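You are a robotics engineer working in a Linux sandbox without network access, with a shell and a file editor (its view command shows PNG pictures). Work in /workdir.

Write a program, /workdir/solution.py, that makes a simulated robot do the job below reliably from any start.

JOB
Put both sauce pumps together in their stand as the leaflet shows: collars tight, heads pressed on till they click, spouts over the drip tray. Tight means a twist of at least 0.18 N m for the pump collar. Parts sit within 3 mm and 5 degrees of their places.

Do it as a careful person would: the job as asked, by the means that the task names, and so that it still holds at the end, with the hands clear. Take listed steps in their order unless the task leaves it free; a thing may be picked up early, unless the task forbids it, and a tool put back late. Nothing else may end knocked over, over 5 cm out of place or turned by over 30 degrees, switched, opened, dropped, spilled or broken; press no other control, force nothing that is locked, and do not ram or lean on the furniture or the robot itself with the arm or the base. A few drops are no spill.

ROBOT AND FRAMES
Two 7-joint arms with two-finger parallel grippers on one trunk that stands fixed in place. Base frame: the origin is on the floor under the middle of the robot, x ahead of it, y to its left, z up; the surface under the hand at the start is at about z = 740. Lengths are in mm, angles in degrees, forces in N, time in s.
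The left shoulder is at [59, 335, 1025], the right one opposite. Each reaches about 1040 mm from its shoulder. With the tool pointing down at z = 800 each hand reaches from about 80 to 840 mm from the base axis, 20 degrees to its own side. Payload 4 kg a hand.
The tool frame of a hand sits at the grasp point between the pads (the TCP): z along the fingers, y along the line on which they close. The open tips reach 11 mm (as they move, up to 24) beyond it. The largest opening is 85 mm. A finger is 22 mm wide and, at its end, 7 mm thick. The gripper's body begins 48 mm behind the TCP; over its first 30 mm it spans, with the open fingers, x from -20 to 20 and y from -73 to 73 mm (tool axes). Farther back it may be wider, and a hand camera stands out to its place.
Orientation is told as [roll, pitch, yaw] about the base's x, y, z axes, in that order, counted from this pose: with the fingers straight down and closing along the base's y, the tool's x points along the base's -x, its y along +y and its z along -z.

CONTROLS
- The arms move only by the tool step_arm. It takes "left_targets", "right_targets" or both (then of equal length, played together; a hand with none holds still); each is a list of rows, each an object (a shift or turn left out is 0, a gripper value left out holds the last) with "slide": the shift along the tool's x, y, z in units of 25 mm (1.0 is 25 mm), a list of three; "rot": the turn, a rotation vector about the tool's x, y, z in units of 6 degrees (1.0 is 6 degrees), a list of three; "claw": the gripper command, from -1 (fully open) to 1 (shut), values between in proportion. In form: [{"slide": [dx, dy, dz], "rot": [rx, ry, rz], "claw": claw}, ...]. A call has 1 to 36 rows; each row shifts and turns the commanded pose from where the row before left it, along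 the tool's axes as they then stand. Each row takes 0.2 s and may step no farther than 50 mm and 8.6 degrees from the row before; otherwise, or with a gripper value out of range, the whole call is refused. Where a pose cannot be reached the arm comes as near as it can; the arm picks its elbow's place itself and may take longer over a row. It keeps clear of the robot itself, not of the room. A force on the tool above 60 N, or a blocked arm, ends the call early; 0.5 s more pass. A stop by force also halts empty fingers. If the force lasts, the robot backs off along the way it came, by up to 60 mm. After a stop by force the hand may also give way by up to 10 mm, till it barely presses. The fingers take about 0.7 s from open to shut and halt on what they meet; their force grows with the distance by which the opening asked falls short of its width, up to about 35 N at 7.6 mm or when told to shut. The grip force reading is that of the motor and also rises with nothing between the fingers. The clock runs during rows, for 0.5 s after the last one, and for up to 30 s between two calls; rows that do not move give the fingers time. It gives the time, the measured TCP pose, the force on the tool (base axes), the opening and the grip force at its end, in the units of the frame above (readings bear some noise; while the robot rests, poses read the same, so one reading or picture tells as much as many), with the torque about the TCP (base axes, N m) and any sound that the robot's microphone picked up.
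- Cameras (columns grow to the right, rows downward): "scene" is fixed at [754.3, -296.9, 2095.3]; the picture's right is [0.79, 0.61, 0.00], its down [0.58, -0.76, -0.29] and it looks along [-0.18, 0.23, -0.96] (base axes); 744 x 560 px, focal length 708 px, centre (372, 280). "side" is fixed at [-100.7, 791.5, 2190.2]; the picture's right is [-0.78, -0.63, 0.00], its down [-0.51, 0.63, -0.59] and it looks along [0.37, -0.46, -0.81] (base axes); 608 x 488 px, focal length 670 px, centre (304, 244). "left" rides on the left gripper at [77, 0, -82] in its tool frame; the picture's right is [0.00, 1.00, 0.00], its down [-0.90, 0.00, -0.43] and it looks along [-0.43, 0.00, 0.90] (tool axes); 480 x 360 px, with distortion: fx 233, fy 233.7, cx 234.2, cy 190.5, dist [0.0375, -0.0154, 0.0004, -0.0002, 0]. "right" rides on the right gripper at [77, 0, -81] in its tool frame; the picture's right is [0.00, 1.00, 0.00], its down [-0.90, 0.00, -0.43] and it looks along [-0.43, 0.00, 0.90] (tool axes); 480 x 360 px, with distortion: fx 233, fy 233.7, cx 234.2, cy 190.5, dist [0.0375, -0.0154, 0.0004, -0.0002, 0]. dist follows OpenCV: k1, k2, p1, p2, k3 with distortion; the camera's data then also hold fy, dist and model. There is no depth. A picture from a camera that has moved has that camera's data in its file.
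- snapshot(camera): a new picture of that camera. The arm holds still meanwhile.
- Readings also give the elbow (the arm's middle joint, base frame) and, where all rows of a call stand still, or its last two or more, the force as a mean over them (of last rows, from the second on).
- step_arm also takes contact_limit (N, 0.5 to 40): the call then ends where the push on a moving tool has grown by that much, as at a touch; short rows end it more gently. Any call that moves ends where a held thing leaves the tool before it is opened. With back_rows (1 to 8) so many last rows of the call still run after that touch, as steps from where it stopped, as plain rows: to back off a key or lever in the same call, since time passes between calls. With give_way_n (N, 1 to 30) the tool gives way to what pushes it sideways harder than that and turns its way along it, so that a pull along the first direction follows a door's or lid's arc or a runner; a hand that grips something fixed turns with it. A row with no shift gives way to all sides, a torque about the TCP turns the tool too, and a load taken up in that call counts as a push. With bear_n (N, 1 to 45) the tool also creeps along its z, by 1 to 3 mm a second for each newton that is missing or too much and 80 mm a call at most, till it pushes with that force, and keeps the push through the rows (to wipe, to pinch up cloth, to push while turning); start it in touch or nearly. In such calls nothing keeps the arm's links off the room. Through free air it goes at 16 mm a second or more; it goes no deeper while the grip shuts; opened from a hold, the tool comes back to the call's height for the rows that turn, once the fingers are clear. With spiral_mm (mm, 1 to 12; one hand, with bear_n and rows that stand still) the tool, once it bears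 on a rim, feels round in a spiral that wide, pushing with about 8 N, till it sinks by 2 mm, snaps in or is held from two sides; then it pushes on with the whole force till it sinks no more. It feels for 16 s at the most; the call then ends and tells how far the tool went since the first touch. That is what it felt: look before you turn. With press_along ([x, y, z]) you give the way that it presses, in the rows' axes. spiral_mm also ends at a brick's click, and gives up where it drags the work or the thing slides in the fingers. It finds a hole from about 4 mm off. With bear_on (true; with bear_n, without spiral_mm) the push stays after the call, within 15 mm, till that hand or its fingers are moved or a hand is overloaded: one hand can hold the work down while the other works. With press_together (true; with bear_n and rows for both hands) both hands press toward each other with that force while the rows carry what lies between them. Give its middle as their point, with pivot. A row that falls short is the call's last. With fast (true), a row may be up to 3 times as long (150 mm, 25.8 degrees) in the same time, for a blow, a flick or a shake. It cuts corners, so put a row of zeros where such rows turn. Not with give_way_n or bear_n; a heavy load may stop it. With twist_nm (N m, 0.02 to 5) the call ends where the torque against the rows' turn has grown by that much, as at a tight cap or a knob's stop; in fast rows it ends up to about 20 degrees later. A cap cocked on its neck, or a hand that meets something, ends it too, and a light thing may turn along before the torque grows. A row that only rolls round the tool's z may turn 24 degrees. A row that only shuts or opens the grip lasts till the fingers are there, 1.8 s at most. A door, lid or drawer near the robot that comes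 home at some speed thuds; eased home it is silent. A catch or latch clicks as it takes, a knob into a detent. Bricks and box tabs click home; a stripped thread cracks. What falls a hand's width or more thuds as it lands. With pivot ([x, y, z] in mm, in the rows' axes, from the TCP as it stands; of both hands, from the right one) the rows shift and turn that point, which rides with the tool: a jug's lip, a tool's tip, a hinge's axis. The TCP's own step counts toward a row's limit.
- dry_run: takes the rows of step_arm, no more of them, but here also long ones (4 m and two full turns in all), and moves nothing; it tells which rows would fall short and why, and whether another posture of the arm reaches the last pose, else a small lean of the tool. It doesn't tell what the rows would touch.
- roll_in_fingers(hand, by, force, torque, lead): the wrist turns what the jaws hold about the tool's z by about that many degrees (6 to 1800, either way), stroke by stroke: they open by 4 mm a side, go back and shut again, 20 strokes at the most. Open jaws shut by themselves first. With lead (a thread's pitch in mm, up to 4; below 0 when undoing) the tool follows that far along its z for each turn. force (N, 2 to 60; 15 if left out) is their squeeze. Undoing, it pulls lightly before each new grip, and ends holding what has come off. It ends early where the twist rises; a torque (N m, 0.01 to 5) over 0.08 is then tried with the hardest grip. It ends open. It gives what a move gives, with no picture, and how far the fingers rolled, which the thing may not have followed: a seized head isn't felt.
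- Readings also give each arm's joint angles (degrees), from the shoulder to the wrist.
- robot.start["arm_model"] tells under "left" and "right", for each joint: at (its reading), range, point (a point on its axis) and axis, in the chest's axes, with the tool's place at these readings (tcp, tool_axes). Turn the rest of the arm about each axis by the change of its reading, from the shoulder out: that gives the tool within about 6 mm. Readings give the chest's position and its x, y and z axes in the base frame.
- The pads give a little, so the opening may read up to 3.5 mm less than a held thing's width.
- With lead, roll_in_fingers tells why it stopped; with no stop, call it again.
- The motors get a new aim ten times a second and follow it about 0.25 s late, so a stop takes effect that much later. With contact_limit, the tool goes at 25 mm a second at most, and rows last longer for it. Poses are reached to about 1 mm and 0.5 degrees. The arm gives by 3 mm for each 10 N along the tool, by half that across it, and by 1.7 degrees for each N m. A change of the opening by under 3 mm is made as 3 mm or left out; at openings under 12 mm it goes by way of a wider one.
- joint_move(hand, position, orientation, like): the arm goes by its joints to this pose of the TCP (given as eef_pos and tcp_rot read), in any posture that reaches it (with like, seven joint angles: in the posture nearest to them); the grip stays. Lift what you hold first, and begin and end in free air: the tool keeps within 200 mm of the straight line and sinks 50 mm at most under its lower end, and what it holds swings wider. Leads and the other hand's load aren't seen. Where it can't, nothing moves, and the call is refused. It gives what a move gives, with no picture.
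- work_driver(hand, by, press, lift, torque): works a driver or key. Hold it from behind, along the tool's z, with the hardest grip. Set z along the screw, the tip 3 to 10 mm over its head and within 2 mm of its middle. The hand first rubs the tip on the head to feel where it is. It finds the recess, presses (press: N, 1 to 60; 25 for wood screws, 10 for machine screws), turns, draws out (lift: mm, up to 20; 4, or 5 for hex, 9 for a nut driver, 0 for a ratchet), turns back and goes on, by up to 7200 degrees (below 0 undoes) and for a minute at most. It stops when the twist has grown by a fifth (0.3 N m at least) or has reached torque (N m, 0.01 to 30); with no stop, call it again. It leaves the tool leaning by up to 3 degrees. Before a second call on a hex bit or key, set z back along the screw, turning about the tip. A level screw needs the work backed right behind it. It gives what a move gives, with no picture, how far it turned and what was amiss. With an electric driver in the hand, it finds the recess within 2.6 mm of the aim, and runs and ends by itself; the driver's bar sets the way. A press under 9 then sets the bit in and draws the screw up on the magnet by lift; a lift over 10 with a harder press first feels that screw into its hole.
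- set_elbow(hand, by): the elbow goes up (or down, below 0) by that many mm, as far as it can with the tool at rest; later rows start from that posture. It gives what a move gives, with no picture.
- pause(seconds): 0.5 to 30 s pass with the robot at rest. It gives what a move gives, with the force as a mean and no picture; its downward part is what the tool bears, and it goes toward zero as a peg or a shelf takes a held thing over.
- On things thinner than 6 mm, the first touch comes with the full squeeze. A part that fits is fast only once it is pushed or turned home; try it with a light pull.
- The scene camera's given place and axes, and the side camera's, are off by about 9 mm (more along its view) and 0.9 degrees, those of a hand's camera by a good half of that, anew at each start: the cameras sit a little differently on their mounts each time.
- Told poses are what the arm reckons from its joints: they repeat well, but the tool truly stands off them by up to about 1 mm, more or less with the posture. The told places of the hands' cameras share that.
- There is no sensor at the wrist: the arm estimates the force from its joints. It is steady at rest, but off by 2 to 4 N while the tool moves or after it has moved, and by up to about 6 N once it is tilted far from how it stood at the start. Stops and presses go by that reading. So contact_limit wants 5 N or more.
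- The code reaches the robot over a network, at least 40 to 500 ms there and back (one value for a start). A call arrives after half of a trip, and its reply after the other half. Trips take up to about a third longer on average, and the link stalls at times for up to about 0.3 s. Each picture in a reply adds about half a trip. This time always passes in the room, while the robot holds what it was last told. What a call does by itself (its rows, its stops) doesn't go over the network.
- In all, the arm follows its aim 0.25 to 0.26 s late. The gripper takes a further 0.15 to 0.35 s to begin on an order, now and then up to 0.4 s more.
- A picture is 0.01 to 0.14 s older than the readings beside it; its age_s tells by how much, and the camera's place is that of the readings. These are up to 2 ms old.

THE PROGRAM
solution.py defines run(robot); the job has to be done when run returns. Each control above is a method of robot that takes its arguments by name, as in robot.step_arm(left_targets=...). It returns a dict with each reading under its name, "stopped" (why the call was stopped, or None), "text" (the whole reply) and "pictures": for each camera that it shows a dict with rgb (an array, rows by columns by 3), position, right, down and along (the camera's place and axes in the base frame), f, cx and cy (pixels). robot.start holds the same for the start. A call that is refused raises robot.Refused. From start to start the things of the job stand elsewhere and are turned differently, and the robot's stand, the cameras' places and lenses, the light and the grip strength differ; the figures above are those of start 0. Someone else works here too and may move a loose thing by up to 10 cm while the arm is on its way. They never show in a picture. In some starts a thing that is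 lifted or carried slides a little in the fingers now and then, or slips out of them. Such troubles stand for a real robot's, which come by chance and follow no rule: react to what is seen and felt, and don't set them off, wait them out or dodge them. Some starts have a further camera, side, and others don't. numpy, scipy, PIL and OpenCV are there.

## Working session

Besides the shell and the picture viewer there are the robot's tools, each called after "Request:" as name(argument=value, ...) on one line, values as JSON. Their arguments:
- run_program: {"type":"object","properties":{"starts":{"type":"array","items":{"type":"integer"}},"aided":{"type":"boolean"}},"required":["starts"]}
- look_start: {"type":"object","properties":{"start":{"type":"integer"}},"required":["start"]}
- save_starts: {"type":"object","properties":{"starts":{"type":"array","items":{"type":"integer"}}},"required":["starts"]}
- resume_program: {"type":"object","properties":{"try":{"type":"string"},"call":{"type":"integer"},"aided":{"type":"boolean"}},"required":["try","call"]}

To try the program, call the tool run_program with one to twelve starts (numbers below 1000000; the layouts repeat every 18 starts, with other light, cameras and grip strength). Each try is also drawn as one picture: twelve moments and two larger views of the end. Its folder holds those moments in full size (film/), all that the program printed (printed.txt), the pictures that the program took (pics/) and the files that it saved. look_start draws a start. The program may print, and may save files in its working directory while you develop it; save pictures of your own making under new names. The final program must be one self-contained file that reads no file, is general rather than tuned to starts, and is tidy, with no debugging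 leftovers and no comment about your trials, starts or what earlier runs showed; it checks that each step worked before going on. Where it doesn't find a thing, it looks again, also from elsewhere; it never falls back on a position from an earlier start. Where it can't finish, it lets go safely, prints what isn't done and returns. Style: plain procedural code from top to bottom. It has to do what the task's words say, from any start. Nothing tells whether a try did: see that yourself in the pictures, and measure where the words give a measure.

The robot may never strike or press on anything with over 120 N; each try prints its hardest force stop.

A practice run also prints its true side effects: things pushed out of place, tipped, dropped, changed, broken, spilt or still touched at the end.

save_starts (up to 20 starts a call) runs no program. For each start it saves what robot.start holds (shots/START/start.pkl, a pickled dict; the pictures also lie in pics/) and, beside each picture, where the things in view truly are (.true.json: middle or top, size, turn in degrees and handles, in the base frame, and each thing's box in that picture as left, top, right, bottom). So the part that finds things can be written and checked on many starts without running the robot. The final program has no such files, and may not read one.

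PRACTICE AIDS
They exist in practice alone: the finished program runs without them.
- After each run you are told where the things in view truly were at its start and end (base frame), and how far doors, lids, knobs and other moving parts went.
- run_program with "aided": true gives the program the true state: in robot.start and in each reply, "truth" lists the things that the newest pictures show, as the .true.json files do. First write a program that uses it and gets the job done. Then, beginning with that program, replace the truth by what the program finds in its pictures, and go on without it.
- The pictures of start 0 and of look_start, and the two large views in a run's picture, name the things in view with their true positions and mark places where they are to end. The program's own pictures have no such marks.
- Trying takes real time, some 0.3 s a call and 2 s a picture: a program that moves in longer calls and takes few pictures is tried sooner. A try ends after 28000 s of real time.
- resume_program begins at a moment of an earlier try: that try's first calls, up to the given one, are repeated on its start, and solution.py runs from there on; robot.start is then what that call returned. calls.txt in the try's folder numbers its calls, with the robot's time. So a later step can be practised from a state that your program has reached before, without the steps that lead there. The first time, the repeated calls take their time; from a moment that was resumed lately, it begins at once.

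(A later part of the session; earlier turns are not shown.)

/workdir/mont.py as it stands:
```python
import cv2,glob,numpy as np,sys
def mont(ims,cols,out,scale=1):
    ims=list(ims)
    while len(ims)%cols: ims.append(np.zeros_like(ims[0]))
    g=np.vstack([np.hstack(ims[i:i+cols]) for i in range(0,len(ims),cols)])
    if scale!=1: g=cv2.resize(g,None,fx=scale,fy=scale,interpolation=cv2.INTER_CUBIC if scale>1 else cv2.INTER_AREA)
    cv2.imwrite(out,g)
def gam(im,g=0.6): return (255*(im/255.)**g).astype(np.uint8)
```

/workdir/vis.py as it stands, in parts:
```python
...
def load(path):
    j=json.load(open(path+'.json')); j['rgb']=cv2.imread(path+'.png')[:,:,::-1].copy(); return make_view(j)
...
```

Request:
run_program(starts=[45,46,47,48,49,50,51,52,53], aided=true)

```text
start 45: the program ran to its end; ended at 106 s after 55 calls; force stops 0; side effects: none; picture: runs/013_start45/film.png
truly, at the start (base frame, mm): pump stand middle [545.0, -57.0, 762.0], turned -91.0 degrees; strawberry jar middle [683.0, 178.0, 784.0], turned 175.0 degrees; jar lid middle [594.0, 336.0, 754.0], turned -114.0 degrees; pump barrel middle [347.0, 230.0, 796.0], turned -150.0 degrees; valve ball middle [513.0, 91.0, 757.0], turned -69.0 degrees; pump plunger middle [586.0, 259.0, 801.0], turned 21.0 degrees; chocolate jar middle [576.0, -342.0, 789.0], turned 24.0 degrees; jar lid middle [598.0, -232.0, 762.0], turned -46.0 degrees; pump barrel middle [643.0, -430.0, 786.0], turned -109.0 degrees; valve ball middle [510.0, -207.0, 757.0], turned 71.0 degrees; pump plunger middle [450.0, -414.0, 791.0], turned -58.0 degrees; drip tray middle [332.0, -207.0, 759.0], turned -62.0 degrees; pump collar middle [507.0, 318.0, 759.0], turned -176.0 degrees;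 pump head middle [436.0, 291.0, 760.0], turned -169.0 degrees; pump collar middle [430.0, -230.0, 763.0], turned -90.0 degrees; pump head middle [430.0, -326.0, 763.0], turned 0.0 degrees
truly, at the end (base frame, mm): pump stand middle [545.0, -57.0, 762.0], turned -91.0 degrees; strawberry jar middle [683.0, 178.0, 784.0], turned 175.0 degrees; jar lid middle [594.0, 336.0, 754.0], turned -114.0 degrees; pump barrel middle [347.0, 230.0, 796.0], turned -150.0 degrees; valve ball middle [513.0, 91.0, 757.0], turned -69.0 degrees; pump plunger middle [586.0, 259.0, 801.0], turned 21.0 degrees; chocolate jar middle [576.0, -342.0, 789.0], turned 24.0 degrees; jar lid middle [598.0, -232.0, 762.0], turned -46.0 degrees; pump barrel middle [643.0, -430.0, 786.0], turned -109.0 degrees; valve ball middle [510.0, -207.0, 757.0], turned 71.0 degrees; pump plunger middle [450.0, -414.0, 791.0], turned -58.0 degrees; drip tray middle [332.0, -207.0, 759.0], turned -62.0 degrees; pump collar middle [507.0, 318.0, 759.0], turned -176.0 degrees; pump head middle [436.0, 291.0, 760.0], turned -169.0 degrees; pump collar middle [430.0, -230.0, 763.0], turned -90.0 degrees; pump head middle [430.0, -326.0, 763.0], turned 0.0 degrees
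stopped in row 3 (right hand): the force on the tool changed tip [ 480. -534.  916.] [[ 0.6  0.5 -0.6]
 [ 0.8 -0.4  0.5]]
real 36 cpu 1 calls 56

start 46: the program ran to its end; ended at 111 s after 50 calls; force stops 0; side effects: none; picture: runs/013_start46/film.png
truly, at the start (base frame, mm): pump stand middle [493.0, -4.0, 762.0], turned 180.0 degrees; strawberry jar middle [636.0, 297.0, 785.0], turned -176.0 degrees; jar lid middle [522.0, 148.0, 762.0], turned 141.0 degrees; pump barrel middle [544.0, 305.0, 796.0], turned 16.0 degrees; valve ball middle [394.0, 166.0, 757.0], turned 21.0 degrees; pump plunger middle [283.0, 232.0, 801.0], turned 123.0 degrees; chocolate jar middle [605.0, -319.0, 789.0], turned -58.0 degrees; jar lid middle [532.0, -215.0, 762.0], turned -99.0 degrees; pump barrel middle [613.0, -199.0, 796.0], turned 36.0 degrees; valve ball middle [456.0, -202.0, 757.0], turned -166.0 degrees; pump plunger middle [531.0, -393.0, 791.0], turned 107.0 degrees; drip tray middle [266.0, -313.0, 756.0], turned 108.0 degrees; pump collar middle [342.0, 168.0, 763.0], turned 169.0 degrees; pump head middle [309.0, 298.0, 760.0], turned -106.0 degrees; pump collar middle [510.0, -300.0, 763.0], turned -150.0 degrees; pump head middle [408.0, -307.0, 760.0], turned 5.0 degrees
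truly, at the end (base frame, mm): pump stand middle [493.0, -4.0, 762.0], turned 180.0 degrees; strawberry jar middle [636.0, 297.0, 785.0], turned -176.0 degrees; jar lid middle [522.0, 148.0, 762.0], turned 141.0 degrees; pump barrel middle [544.0, 305.0, 796.0], turned 16.0 degrees; valve ball middle [394.0, 166.0, 757.0], turned 21.0 degrees; pump plunger middle [283.0, 232.0, 801.0], turned 123.0 degrees; chocolate jar middle [605.0, -319.0, 789.0], turned -58.0 degrees; jar lid middle [532.0, -215.0, 762.0], turned -99.0 degrees; pump barrel middle [613.0, -199.0, 796.0], turned 36.0 degrees; valve ball middle [456.0, -202.0, 757.0], turned -166.0 degrees; pump plunger middle [531.0, -393.0, 791.0], turned 107.0 degrees; drip tray middle [266.0, -313.0, 756.0], turned 108.0 degrees; pump collar middle [342.0, 168.0, 763.0], turned 169.0 degrees; pump head middle [309.0, 298.0, 760.0], turned -106.0 degrees; pump collar middle [510.0, -300.0, 763.0], turned -150.0 degrees; pump head middle [408.0, -307.0, 760.0], turned 5.0 degrees
real 36 cpu 1 calls 51

start 47: the program ran to its end; ended at 97 s after 51 calls; force stops 0; side effects: none; picture: runs/013_start47/film.png
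truly, at the start (base frame, mm): pump stand middle [412.0, 2.0, 762.0], turned -33.0 degrees; strawberry jar middle [545.0, 267.0, 789.0], turned 85.0 degrees; jar lid middle [586.0, 186.0, 762.0], turned 86.0 degrees; pump barrel middle [301.0, 218.0, 796.0], turned 142.0 degrees; valve ball middle [354.0, 195.0, 757.0], turned -138.0 degrees; pump plunger middle [381.0, 303.0, 801.0], turned -89.0 degrees; chocolate jar middle [555.0, -300.0, 789.0], turned -90.0 degrees; jar lid middle [530.0, -201.0, 762.0], turned 20.0 degrees; pump barrel middle [455.0, -310.0, 796.0], turned -90.0 degrees; valve ball middle [475.0, -271.0, 757.0], turned -107.0 degrees; pump plunger middle [456.0, -385.0, 791.0], turned 102.0 degrees; drip tray middle [284.0, -307.0, 759.0], turned -118.0 degrees; pump collar middle [457.0, 401.0, 753.0], turned -170.0 degrees; pump head middle [282.0, 296.0, 760.0], turned -90.0 degrees; pump collar middle [395.0, -212.0, 763.0], turned 127.0 degrees; pump head middle [601.0, -412.0, 753.0], turned -38.0 degrees
truly, at the end (base frame, mm): pump stand middle [412.0, 2.0, 762.0], turned -33.0 degrees; strawberry jar middle [545.0, 267.0, 789.0], turned 85.0 degrees; jar lid middle [586.0, 186.0, 762.0], turned 86.0 degrees; pump barrel middle [301.0, 218.0, 796.0], turned 142.0 degrees; valve ball middle [354.0, 195.0, 757.0], turned -138.0 degrees; pump plunger middle [381.0, 303.0, 801.0], turned -89.0 degrees; chocolate jar middle [555.0, -300.0, 789.0], turned -90.0 degrees; jar lid middle [530.0, -201.0, 762.0], turned 20.0 degrees; pump barrel middle [455.0, -310.0, 796.0], turned -90.0 degrees; valve ball middle [475.0, -271.0, 757.0], turned -107.0 degrees; pump plunger middle [456.0, -385.0, 791.0], turned 102.0 degrees; drip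 tray middle [284.0, -307.0, 759.0], turned -118.0 degrees; pump collar middle [457.0, 401.0, 753.0], turned -170.0 degrees; pump head middle [282.0, 296.0, 760.0], turned -90.0 degrees; pump collar middle [395.0, -212.0, 763.0], turned 127.0 degrees; pump head middle [601.0, -412.0, 753.0], turned -38.0 degrees
real 33 cpu 1 calls 52

start 48: the program ran to its end; ended at 109 s after 49 calls; force stops 0; side effects: none; picture: runs/013_start48/film.png
truly, at the start (base frame, mm): pump stand middle [359.0, 1.0, 762.0], turned -121.0 degrees; strawberry jar middle [524.0, 286.0, 789.0], turned 175.0 degrees; jar lid middle [558.0, 369.0, 758.0], turned 90.0 degrees; pump barrel middle [368.0, 215.0, 796.0], turned -179.0 degrees; valve ball middle [559.0, 81.0, 747.0], turned 15.0 degrees; pump plunger middle [443.0, 218.0, 801.0], turned 42.0 degrees; chocolate jar middle [541.0, -321.0, 789.0], turned -64.0 degrees; jar lid middle [568.0, -187.0, 762.0], turned 56.0 degrees; pump barrel middle [416.0, -390.0, 786.0], turned 87.0 degrees; valve ball middle [424.0, -340.0, 757.0], turned -148.0 degrees; pump plunger middle [465.0, -216.0, 801.0], turned 5.0 degrees; drip tray middle [310.0, -245.0, 759.0], turned -90.0 degrees; pump collar middle [512.0, 200.0, 763.0], turned 159.0 degrees; pump head middle [309.0, 286.0, 763.0], turned 15.0 degrees; pump collar middle [380.0, -180.0, 763.0], turned -90.0 degrees; pump head middle [380.0, -276.0, 763.0], turned 0.0 degrees
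truly, at the end (base frame, mm): pump stand middle [359.0, 1.0, 762.0], turned -121.0 degrees; strawberry jar middle [524.0, 286.0, 789.0], turned 175.0 degrees; jar lid middle [558.0, 369.0, 758.0], turned 90.0 degrees; pump barrel middle [368.0, 215.0, 796.0], turned -179.0 degrees; valve ball middle [559.0, 81.0, 747.0], turned 15.0 degrees; pump plunger middle [443.0, 218.0, 801.0], turned 42.0 degrees; chocolate jar middle [541.0, -321.0, 789.0], turned -64.0 degrees; jar lid middle [568.0, -187.0, 762.0], turned 56.0 degrees; pump barrel middle [416.0, -390.0, 786.0], turned 87.0 degrees; valve ball middle [424.0, -340.0, 757.0], turned -148.0 degrees; pump plunger middle [465.0, -216.0, 801.0], turned 5.0 degrees; drip tray middle [310.0, -245.0, 759.0], turned -90.0 degrees; pump collar middle [512.0, 200.0, 763.0], turned 159.0 degrees; pump head middle [309.0, 286.0, 763.0], turned 15.0 degrees; pump collar middle [380.0, -180.0, 763.0], turned -90.0 degrees; pump head middle [380.0, -276.0, 763.0], turned 0.0 degrees
real 36 cpu 1 calls 50

start 49: the program ran to its end; ended at 116 s after 55 calls; force stops 0; side effects: none; picture: runs/013_start49/film.png
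truly, at the start (base frame, mm): pump stand middle [511.0, -38.0, 762.0], turned -180.0 degrees; strawberry jar middle [436.0, 213.0, 789.0], turned 86.0 degrees; jar lid middle [503.0, 333.0, 758.0], turned 150.0 degrees; pump barrel middle [348.0, 238.0, 796.0], turned -91.0 degrees; valve ball middle [635.0, 86.0, 747.0], turned 62.0 degrees; pump plunger middle [544.0, 222.0, 801.0], turned -94.0 degrees; chocolate jar middle [651.0, -414.0, 785.0], turned -99.0 degrees; jar lid middle [594.0, -235.0, 762.0], turned -90.0 degrees; pump barrel middle [520.0, -328.0, 796.0], turned -128.0 degrees; valve ball middle [665.0, -326.0, 747.0], turned -82.0 degrees; pump plunger middle [484.0, -252.0, 801.0], turned 96.0 degrees; drip tray middle [377.0, -348.0, 759.0], turned 33.0 degrees; pump collar middle [438.0, 78.0, 760.0], turned 175.0 degrees; pump head middle [320.0, 160.0, 760.0], turned -51.0 degrees; pump collar middle [419.0, -220.0, 763.0], turned -90.0 degrees; pump head middle [536.0, -430.0, 753.0], turned 93.0 degrees
truly, at the end (base frame, mm): pump stand middle [511.0, -38.0, 762.0], turned -180.0 degrees; strawberry jar middle [436.0, 213.0, 789.0], turned 86.0 degrees; jar lid middle [503.0, 333.0, 758.0], turned 150.0 degrees; pump barrel middle [348.0, 238.0, 796.0], turned -91.0 degrees; valve ball middle [635.0, 86.0, 747.0], turned 62.0 degrees; pump plunger middle [544.0, 222.0, 801.0], turned -94.0 degrees; chocolate jar middle [651.0, -414.0, 785.0], turned -99.0 degrees; jar lid middle [594.0, -235.0, 762.0], turned -90.0 degrees; pump barrel middle [520.0, -328.0, 796.0], turned -128.0 degrees; pump plunger middle [484.0, -252.0, 801.0], turned 96.0 degrees; drip tray middle [377.0, -348.0, 759.0], turned 33.0 degrees; pump collar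 middle [438.0, 78.0, 760.0], turned 175.0 degrees; pump head middle [320.0, 160.0, 760.0], turned -51.0 degrees; pump collar middle [419.0, -220.0, 763.0], turned -90.0 degrees; pump head middle [536.0, -430.0, 753.0], turned 93.0 degrees; pump parts board middle [479.0, -285.0, 759.0], turned -90.0 degrees
stopped in row 4 (right hand): the force on the tool changed tip [ 480. -533.  915.] [[ 0.6  0.5 -0.6]
 [ 0.8 -0.4  0.5]]
real 39 cpu 1 calls 56

start 50: the program ran to its end; ended at 99 s after 49 calls; force stops 0; side effects: none; picture: runs/013_start50/film.png
truly, at the start (base frame, mm): pump stand middle [622.0, -3.0, 762.0], turned 105.0 degrees; strawberry jar middle [687.0, 322.0, 789.0], turned -149.0 degrees; jar lid middle [516.0, 166.0, 762.0], turned 5.0 degrees; pump barrel middle [555.0, 310.0, 796.0], turned -90.0 degrees; valve ball middle [579.0, 382.0, 747.0], turned 21.0 degrees; pump plunger middle [533.0, 253.0, 801.0], turned -166.0 degrees; chocolate jar middle [685.0, -382.0, 779.0], turned -92.0 degrees; jar lid middle [630.0, -282.0, 762.0], turned -170.0 degrees; pump barrel middle [752.0, -310.0, 753.0], turned 94.0 degrees; valve ball middle [519.0, -334.0, 757.0], turned 100.0 degrees; pump plunger middle [538.0, -234.0, 801.0], turned -125.0 degrees; drip tray middle [385.0, -198.0, 759.0], turned -100.0 degrees; pump collar middle [430.0, 347.0, 763.0], turned -9.0 degrees; pump head middle [394.0, 236.0, 763.0], turned 145.0 degrees; pump collar middle [480.0, -180.0, 763.0], turned -90.0 degrees; pump head middle [533.0, -393.0, 753.0], turned 99.0 degrees
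truly, at the end (base frame, mm): pump stand middle [622.0, -3.0, 762.0], turned 105.0 degrees; strawberry jar middle [687.0, 322.0, 789.0], turned -149.0 degrees; jar lid middle [516.0, 166.0, 762.0], turned 5.0 degrees; pump barrel middle [555.0, 310.0, 796.0], turned -90.0 degrees; valve ball middle [579.0, 382.0, 747.0], turned 21.0 degrees; pump plunger middle [533.0, 253.0, 801.0], turned -166.0 degrees; chocolate jar middle [685.0, -382.0, 779.0], turned -92.0 degrees; jar lid middle [630.0, -282.0, 762.0], turned -170.0 degrees; pump barrel middle [752.0, -310.0, 753.0], turned 94.0 degrees; valve ball middle [519.0, -334.0, 757.0], turned 100.0 degrees; pump plunger middle [538.0, -234.0, 801.0], turned -125.0 degrees; drip tray middle [385.0, -198.0, 759.0], turned -100.0 degrees; pump collar middle [430.0, 347.0, 763.0], turned -9.0 degrees; pump head middle [394.0, 236.0, 763.0], turned 145.0 degrees; pump collar middle [480.0, -180.0, 763.0], turned -90.0 degrees; pump head middle [533.0, -393.0, 753.0], turned 99.0 degrees
real 34 cpu 1 calls 50

start 51: the program ran to its end; ended at 114 s after 51 calls; force stops 0; side effects: none; picture: runs/013_start51/film.png
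truly, at the start (base frame, mm): pump stand middle [500.0, -1.0, 762.0], turned -79.0 degrees; strawberry jar middle [555.0, 300.0, 789.0], turned -90.0 degrees; jar lid middle [503.0, 407.0, 752.0], turned -160.0 degrees; pump barrel middle [455.0, 310.0, 796.0], turned -90.0 degrees; valve ball middle [586.0, 349.0, 757.0], turned -7.0 degrees; pump plunger middle [408.0, 328.0, 801.0], turned -1.0 degrees; chocolate jar middle [550.0, -380.0, 785.0], turned 43.0 degrees; jar lid middle [589.0, -215.0, 762.0], turned 174.0 degrees; pump barrel middle [441.0, -386.0, 786.0], turned 100.0 degrees; valve ball middle [529.0, -215.0, 757.0], turned -100.0 degrees; pump plunger middle [497.0, -264.0, 801.0], turned 3.0 degrees; drip tray middle [310.0, -245.0, 759.0], turned -90.0 degrees; pump collar middle [556.0, 155.0, 763.0], turned 29.0 degrees; pump head middle [358.0, 255.0, 763.0], turned 86.0 degrees; pump collar middle [380.0, -180.0, 763.0], turned -90.0 degrees; pump head middle [380.0, -276.0, 763.0], turned 0.0 degrees
truly, at the end (base frame, mm): pump stand middle [500.0, -1.0, 762.0], turned -79.0 degrees; strawberry jar middle [555.0, 300.0, 789.0], turned -90.0 degrees; jar lid middle [503.0, 407.0, 752.0], turned -160.0 degrees; pump barrel middle [455.0, 310.0, 796.0], turned -90.0 degrees; valve ball middle [586.0, 349.0, 757.0], turned -7.0 degrees; pump plunger middle [408.0, 328.0, 801.0], turned -1.0 degrees; chocolate jar middle [550.0, -380.0, 785.0], turned 43.0 degrees; jar lid middle [589.0, -215.0, 762.0], turned 174.0 degrees; pump barrel middle [441.0, -386.0, 786.0], turned 100.0 degrees; valve ball middle [529.0, -215.0, 757.0], turned -100.0 degrees; pump plunger middle [497.0, -264.0, 801.0], turned 3.0 degrees; drip tray middle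 [310.0, -245.0, 759.0], turned -90.0 degrees; pump collar middle [556.0, 155.0, 763.0], turned 29.0 degrees; pump head middle [358.0, 255.0, 763.0], turned 86.0 degrees; pump collar middle [380.0, -180.0, 763.0], turned -90.0 degrees; pump head middle [380.0, -276.0, 763.0], turned 0.0 degrees
real 38 cpu 1 calls 52

start 52: the program ran to its end; ended at 108 s after 56 calls; force stops 0; side effects: none; picture: runs/013_start52/film.png
truly, at the start (base frame, mm): pump stand middle [502.0, -62.0, 762.0], turned -93.0 degrees; strawberry jar middle [608.0, 265.0, 786.0], turned -96.0 degrees; jar lid middle [512.0, 109.0, 762.0], turned -65.0 degrees; pump barrel middle [457.0, 199.0, 796.0], turned 48.0 degrees; valve ball middle [380.0, 102.0, 757.0], turned -26.0 degrees; pump plunger middle [315.0, 211.0, 801.0], turned -114.0 degrees; chocolate jar middle [590.0, -443.0, 784.0], turned -158.0 degrees; jar lid middle [584.0, -292.0, 762.0], turned 4.0 degrees; pump barrel middle [393.0, -322.0, 796.0], turned 175.0 degrees; valve ball middle [513.0, -352.0, 757.0], turned 179.0 degrees; pump plunger middle [366.0, -372.0, 801.0], turned 163.0 degrees; drip tray middle [284.0, -199.0, 759.0], turned -116.0 degrees; pump collar middle [517.0, 335.0, 753.0], turned -160.0 degrees; pump head middle [366.0, 214.0, 763.0], turned 179.0 degrees; pump collar middle [390.0, -270.0, 763.0], turned -97.0 degrees; pump head middle [430.0, -449.0, 753.0], turned -99.0 degrees
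truly, at the end (base frame, mm): pump stand middle [502.0, -62.0, 762.0], turned -93.0 degrees; strawberry jar middle [608.0, 265.0, 786.0], turned -96.0 degrees; jar lid middle [512.0, 109.0, 762.0], turned -65.0 degrees; pump barrel middle [457.0, 199.0, 796.0], turned 48.0 degrees; valve ball middle [380.0, 102.0, 757.0], turned -26.0 degrees; pump plunger middle [315.0, 211.0, 801.0], turned -114.0 degrees; chocolate jar middle [590.0, -443.0, 784.0], turned -158.0 degrees; jar lid middle [584.0, -292.0, 762.0], turned 4.0 degrees; pump barrel middle [393.0, -322.0, 796.0], turned 175.0 degrees; valve ball middle [513.0, -352.0, 757.0], turned 179.0 degrees; pump plunger middle [366.0, -372.0, 801.0], turned 163.0 degrees; drip tray middle [284.0, -199.0, 759.0], turned -116.0 degrees; pump collar middle [517.0, 335.0, 753.0], turned -160.0 degrees; pump head middle [366.0, 214.0, 763.0], turned 179.0 degrees; pump collar middle [390.0, -270.0, 763.0], turned -97.0 degrees; pump head middle [430.0, -449.0, 753.0], turned -99.0 degrees
stopped in row 4 (right hand): the force on the tool changed tip [ 480. -534.  915.] [[ 0.6  0.5 -0.6]
 [ 0.8 -0.4  0.5]]
real 37 cpu 1 calls 57

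start 53: the program ran to its end; ended at 109 s after 51 calls; force stops 0; side effects: none; picture: runs/013_start53/film.png
truly, at the start (base frame, mm): pump stand middle [558.0, -5.0, 762.0], turned 167.0 degrees; strawberry jar middle [729.0, 289.0, 786.0], turned 62.0 degrees; jar lid middle [674.0, 186.0, 762.0], turned -110.0 degrees; pump barrel middle [425.0, 316.0, 796.0], turned 93.0 degrees; valve ball middle [423.0, 142.0, 757.0], turned -103.0 degrees; pump plunger middle [489.0, 323.0, 801.0], turned 149.0 degrees; chocolate jar middle [661.0, -367.0, 786.0], turned -48.0 degrees; jar lid middle [669.0, -227.0, 762.0], turned -58.0 degrees; pump barrel middle [551.0, -399.0, 786.0], turned -32.0 degrees; valve ball middle [555.0, -199.0, 757.0], turned -24.0 degrees; pump plunger middle [554.0, -239.0, 801.0], turned -91.0 degrees; drip tray middle [381.0, -281.0, 759.0], turned -88.0 degrees; pump collar middle [498.0, 132.0, 761.0], turned 83.0 degrees; pump head middle [386.0, 232.0, 763.0], turned 14.0 degrees; pump collar middle [484.0, -161.0, 763.0], turned -11.0 degrees; pump head middle [478.0, -268.0, 763.0], turned -1.0 degrees
truly, at the end (base frame, mm): pump stand middle [558.0, -5.0, 762.0], turned 167.0 degrees; strawberry jar middle [729.0, 289.0, 786.0], turned 62.0 degrees; jar lid middle [674.0, 186.0, 762.0], turned -110.0 degrees; pump barrel middle [425.0, 316.0, 796.0], turned 93.0 degrees; valve ball middle [423.0, 142.0, 757.0], turned -103.0 degrees; pump plunger middle [489.0, 323.0, 801.0], turned 149.0 degrees; chocolate jar middle [661.0, -367.0, 786.0], turned -48.0 degrees; jar lid middle [669.0, -227.0, 762.0], turned -58.0 degrees; pump barrel middle [551.0, -399.0, 786.0], turned -32.0 degrees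; valve ball middle [555.0, -199.0, 757.0], turned -24.0 degrees; pump plunger middle [554.0, -239.0, 801.0], turned -91.0 degrees; drip tray middle [381.0, -281.0, 759.0], turned -88.0 degrees; pump collar middle [498.0, 132.0, 761.0], turned 83.0 degrees; pump head middle [386.0, 232.0, 763.0], turned 14.0 degrees; pump collar middle [484.0, -161.0, 763.0], turned -11.0 degrees; pump head middle [478.0, -268.0, 763.0], turned -1.0 degrees
real 35 cpu 1 calls 52
```

```bash
cd /workdir
python -c "
import pickle
L=pickle.load(open('runs/012_start40/log.pkl','rb'))
s=set()
for n,k,r in L:
    for t in r.get('truth',[]):
        if 'board' in t['name'] or 'leaf' in t['name'] or 'cloth' in t['name']: s.add(str(t))
print(s)
"; rm -f v/a.png; python -c "
from mont import *
ims=[]
for d in sorted(glob.glob('runs/01[23]_start*')):
    l=sorted(glob.glob(d+'/pics/*_left.png'))[1:]; r=sorted(glob.glob(d+'/pics/*_right.png'))[1:]
    ims+=[cv2.imread(l[6]),cv2.imread(r[4])]
mont(ims,6,'v/a.png',.68)
"
```

```text
set()
```

View /workdir/v/a.png

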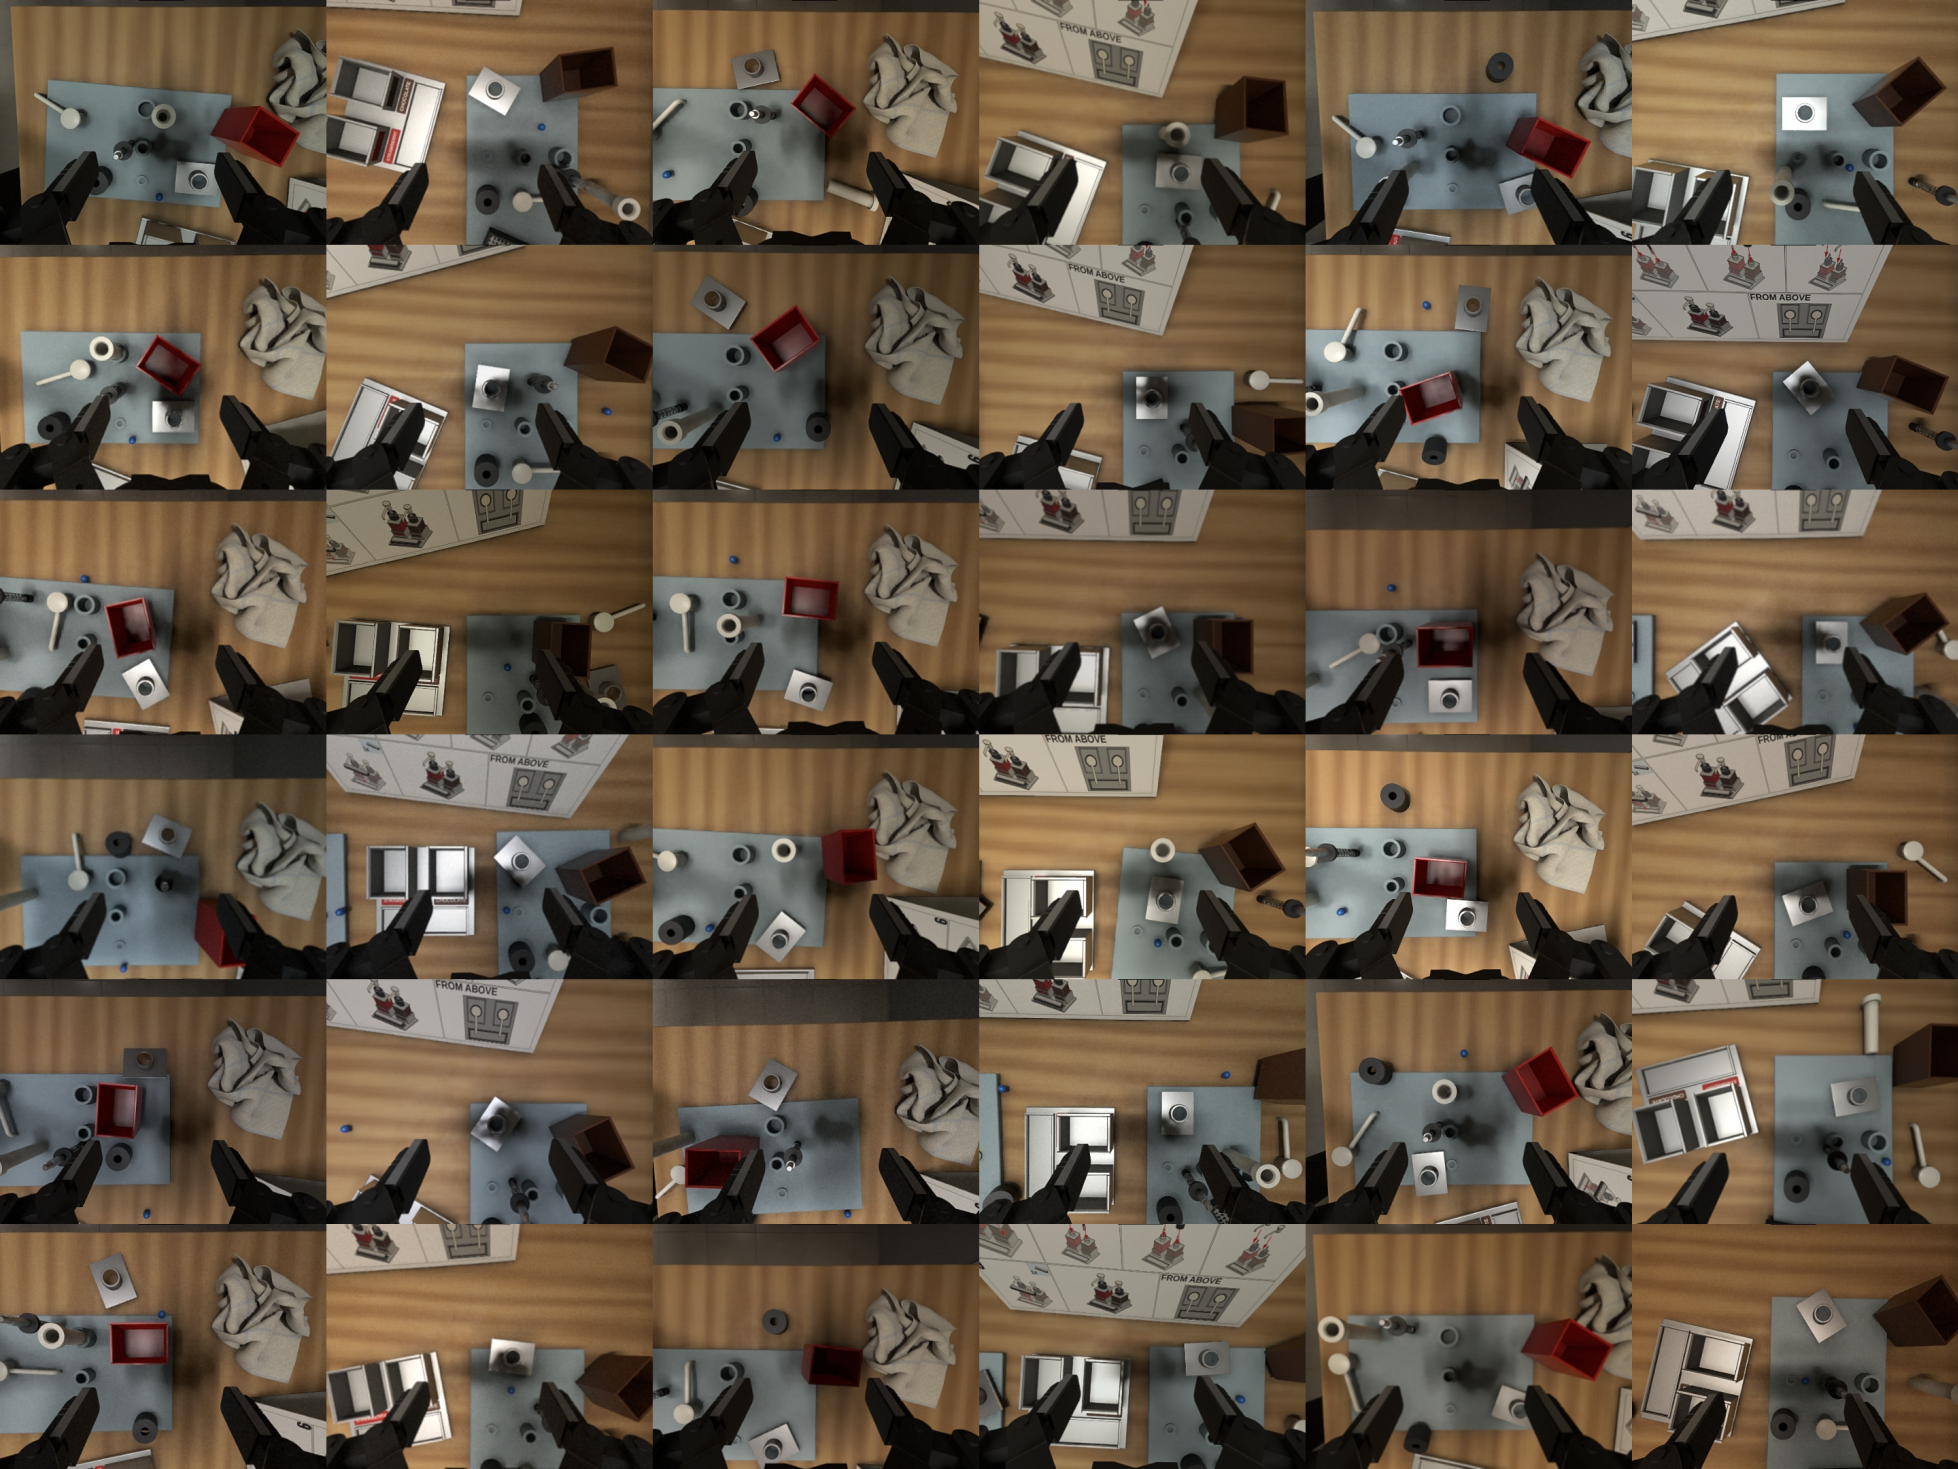

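```bash
cd /workdir && ls runs/006_start8/pics/*_right.png | tr '\n' ' '; rm -f v/a.png; python -c "
from mont import *
fs=sorted(glob.glob('runs/006_start8/pics/*_right.png'))[-6:]
mont([gam(cv2.imread(f),.5) for f in fs],3,'v/a.png',1.3)
"; sed -n '/def run/,$p' runs/006_start8/solution.py | tail -22
```

```text
runs/006_start8/pics/000_right.png runs/006_start8/pics/080_right.png runs/006_start8/pics/083_right.png runs/006_start8/pics/086_right.png runs/006_start8/pics/088_right.png runs/006_start8/pics/090_right.png runs/006_start8/pics/092_right.png             move(h,[p[0],p[1],max(p[2],930)],R)
        r=move(h,p,R)
        print(h,p.round(),r[h+'_eef_pos'],r[h+'_tcp_rot'],r[h+'_joint angles'])
        snap(h)
    move('right',[450,-450,1050],down(0))
    for w in (85,70,55,40,25,10,0,85):
        grip('left',w); snap('left')
    for yaw in (0,45,90,135,180,225,270):
        for d,e in ((230,88),(210,50)):
            view('left',[472,-53,760],d,yaw,e)
    for yaw in (180,90,0):
        view('left',[555,145,765],150,yaw,55)
    for yaw in (0,70,140):
        view('left',[417,113,765],150,yaw,55)
    move('left',[417,113,950],down(140))
    move('left',[480,150,1000],down(0))
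    p,R=camlook('x',[480,150,1040],200,90,0)
    S['r']=robot.joint_move(hand='right',position=p.tolist(),orientation=R2rpy(R).tolist())
    snap('right')
    move('left',[480,150,1000],down(90))
    for w in (85,60,40,20,0):
        grip('left',w); snap('right')
```

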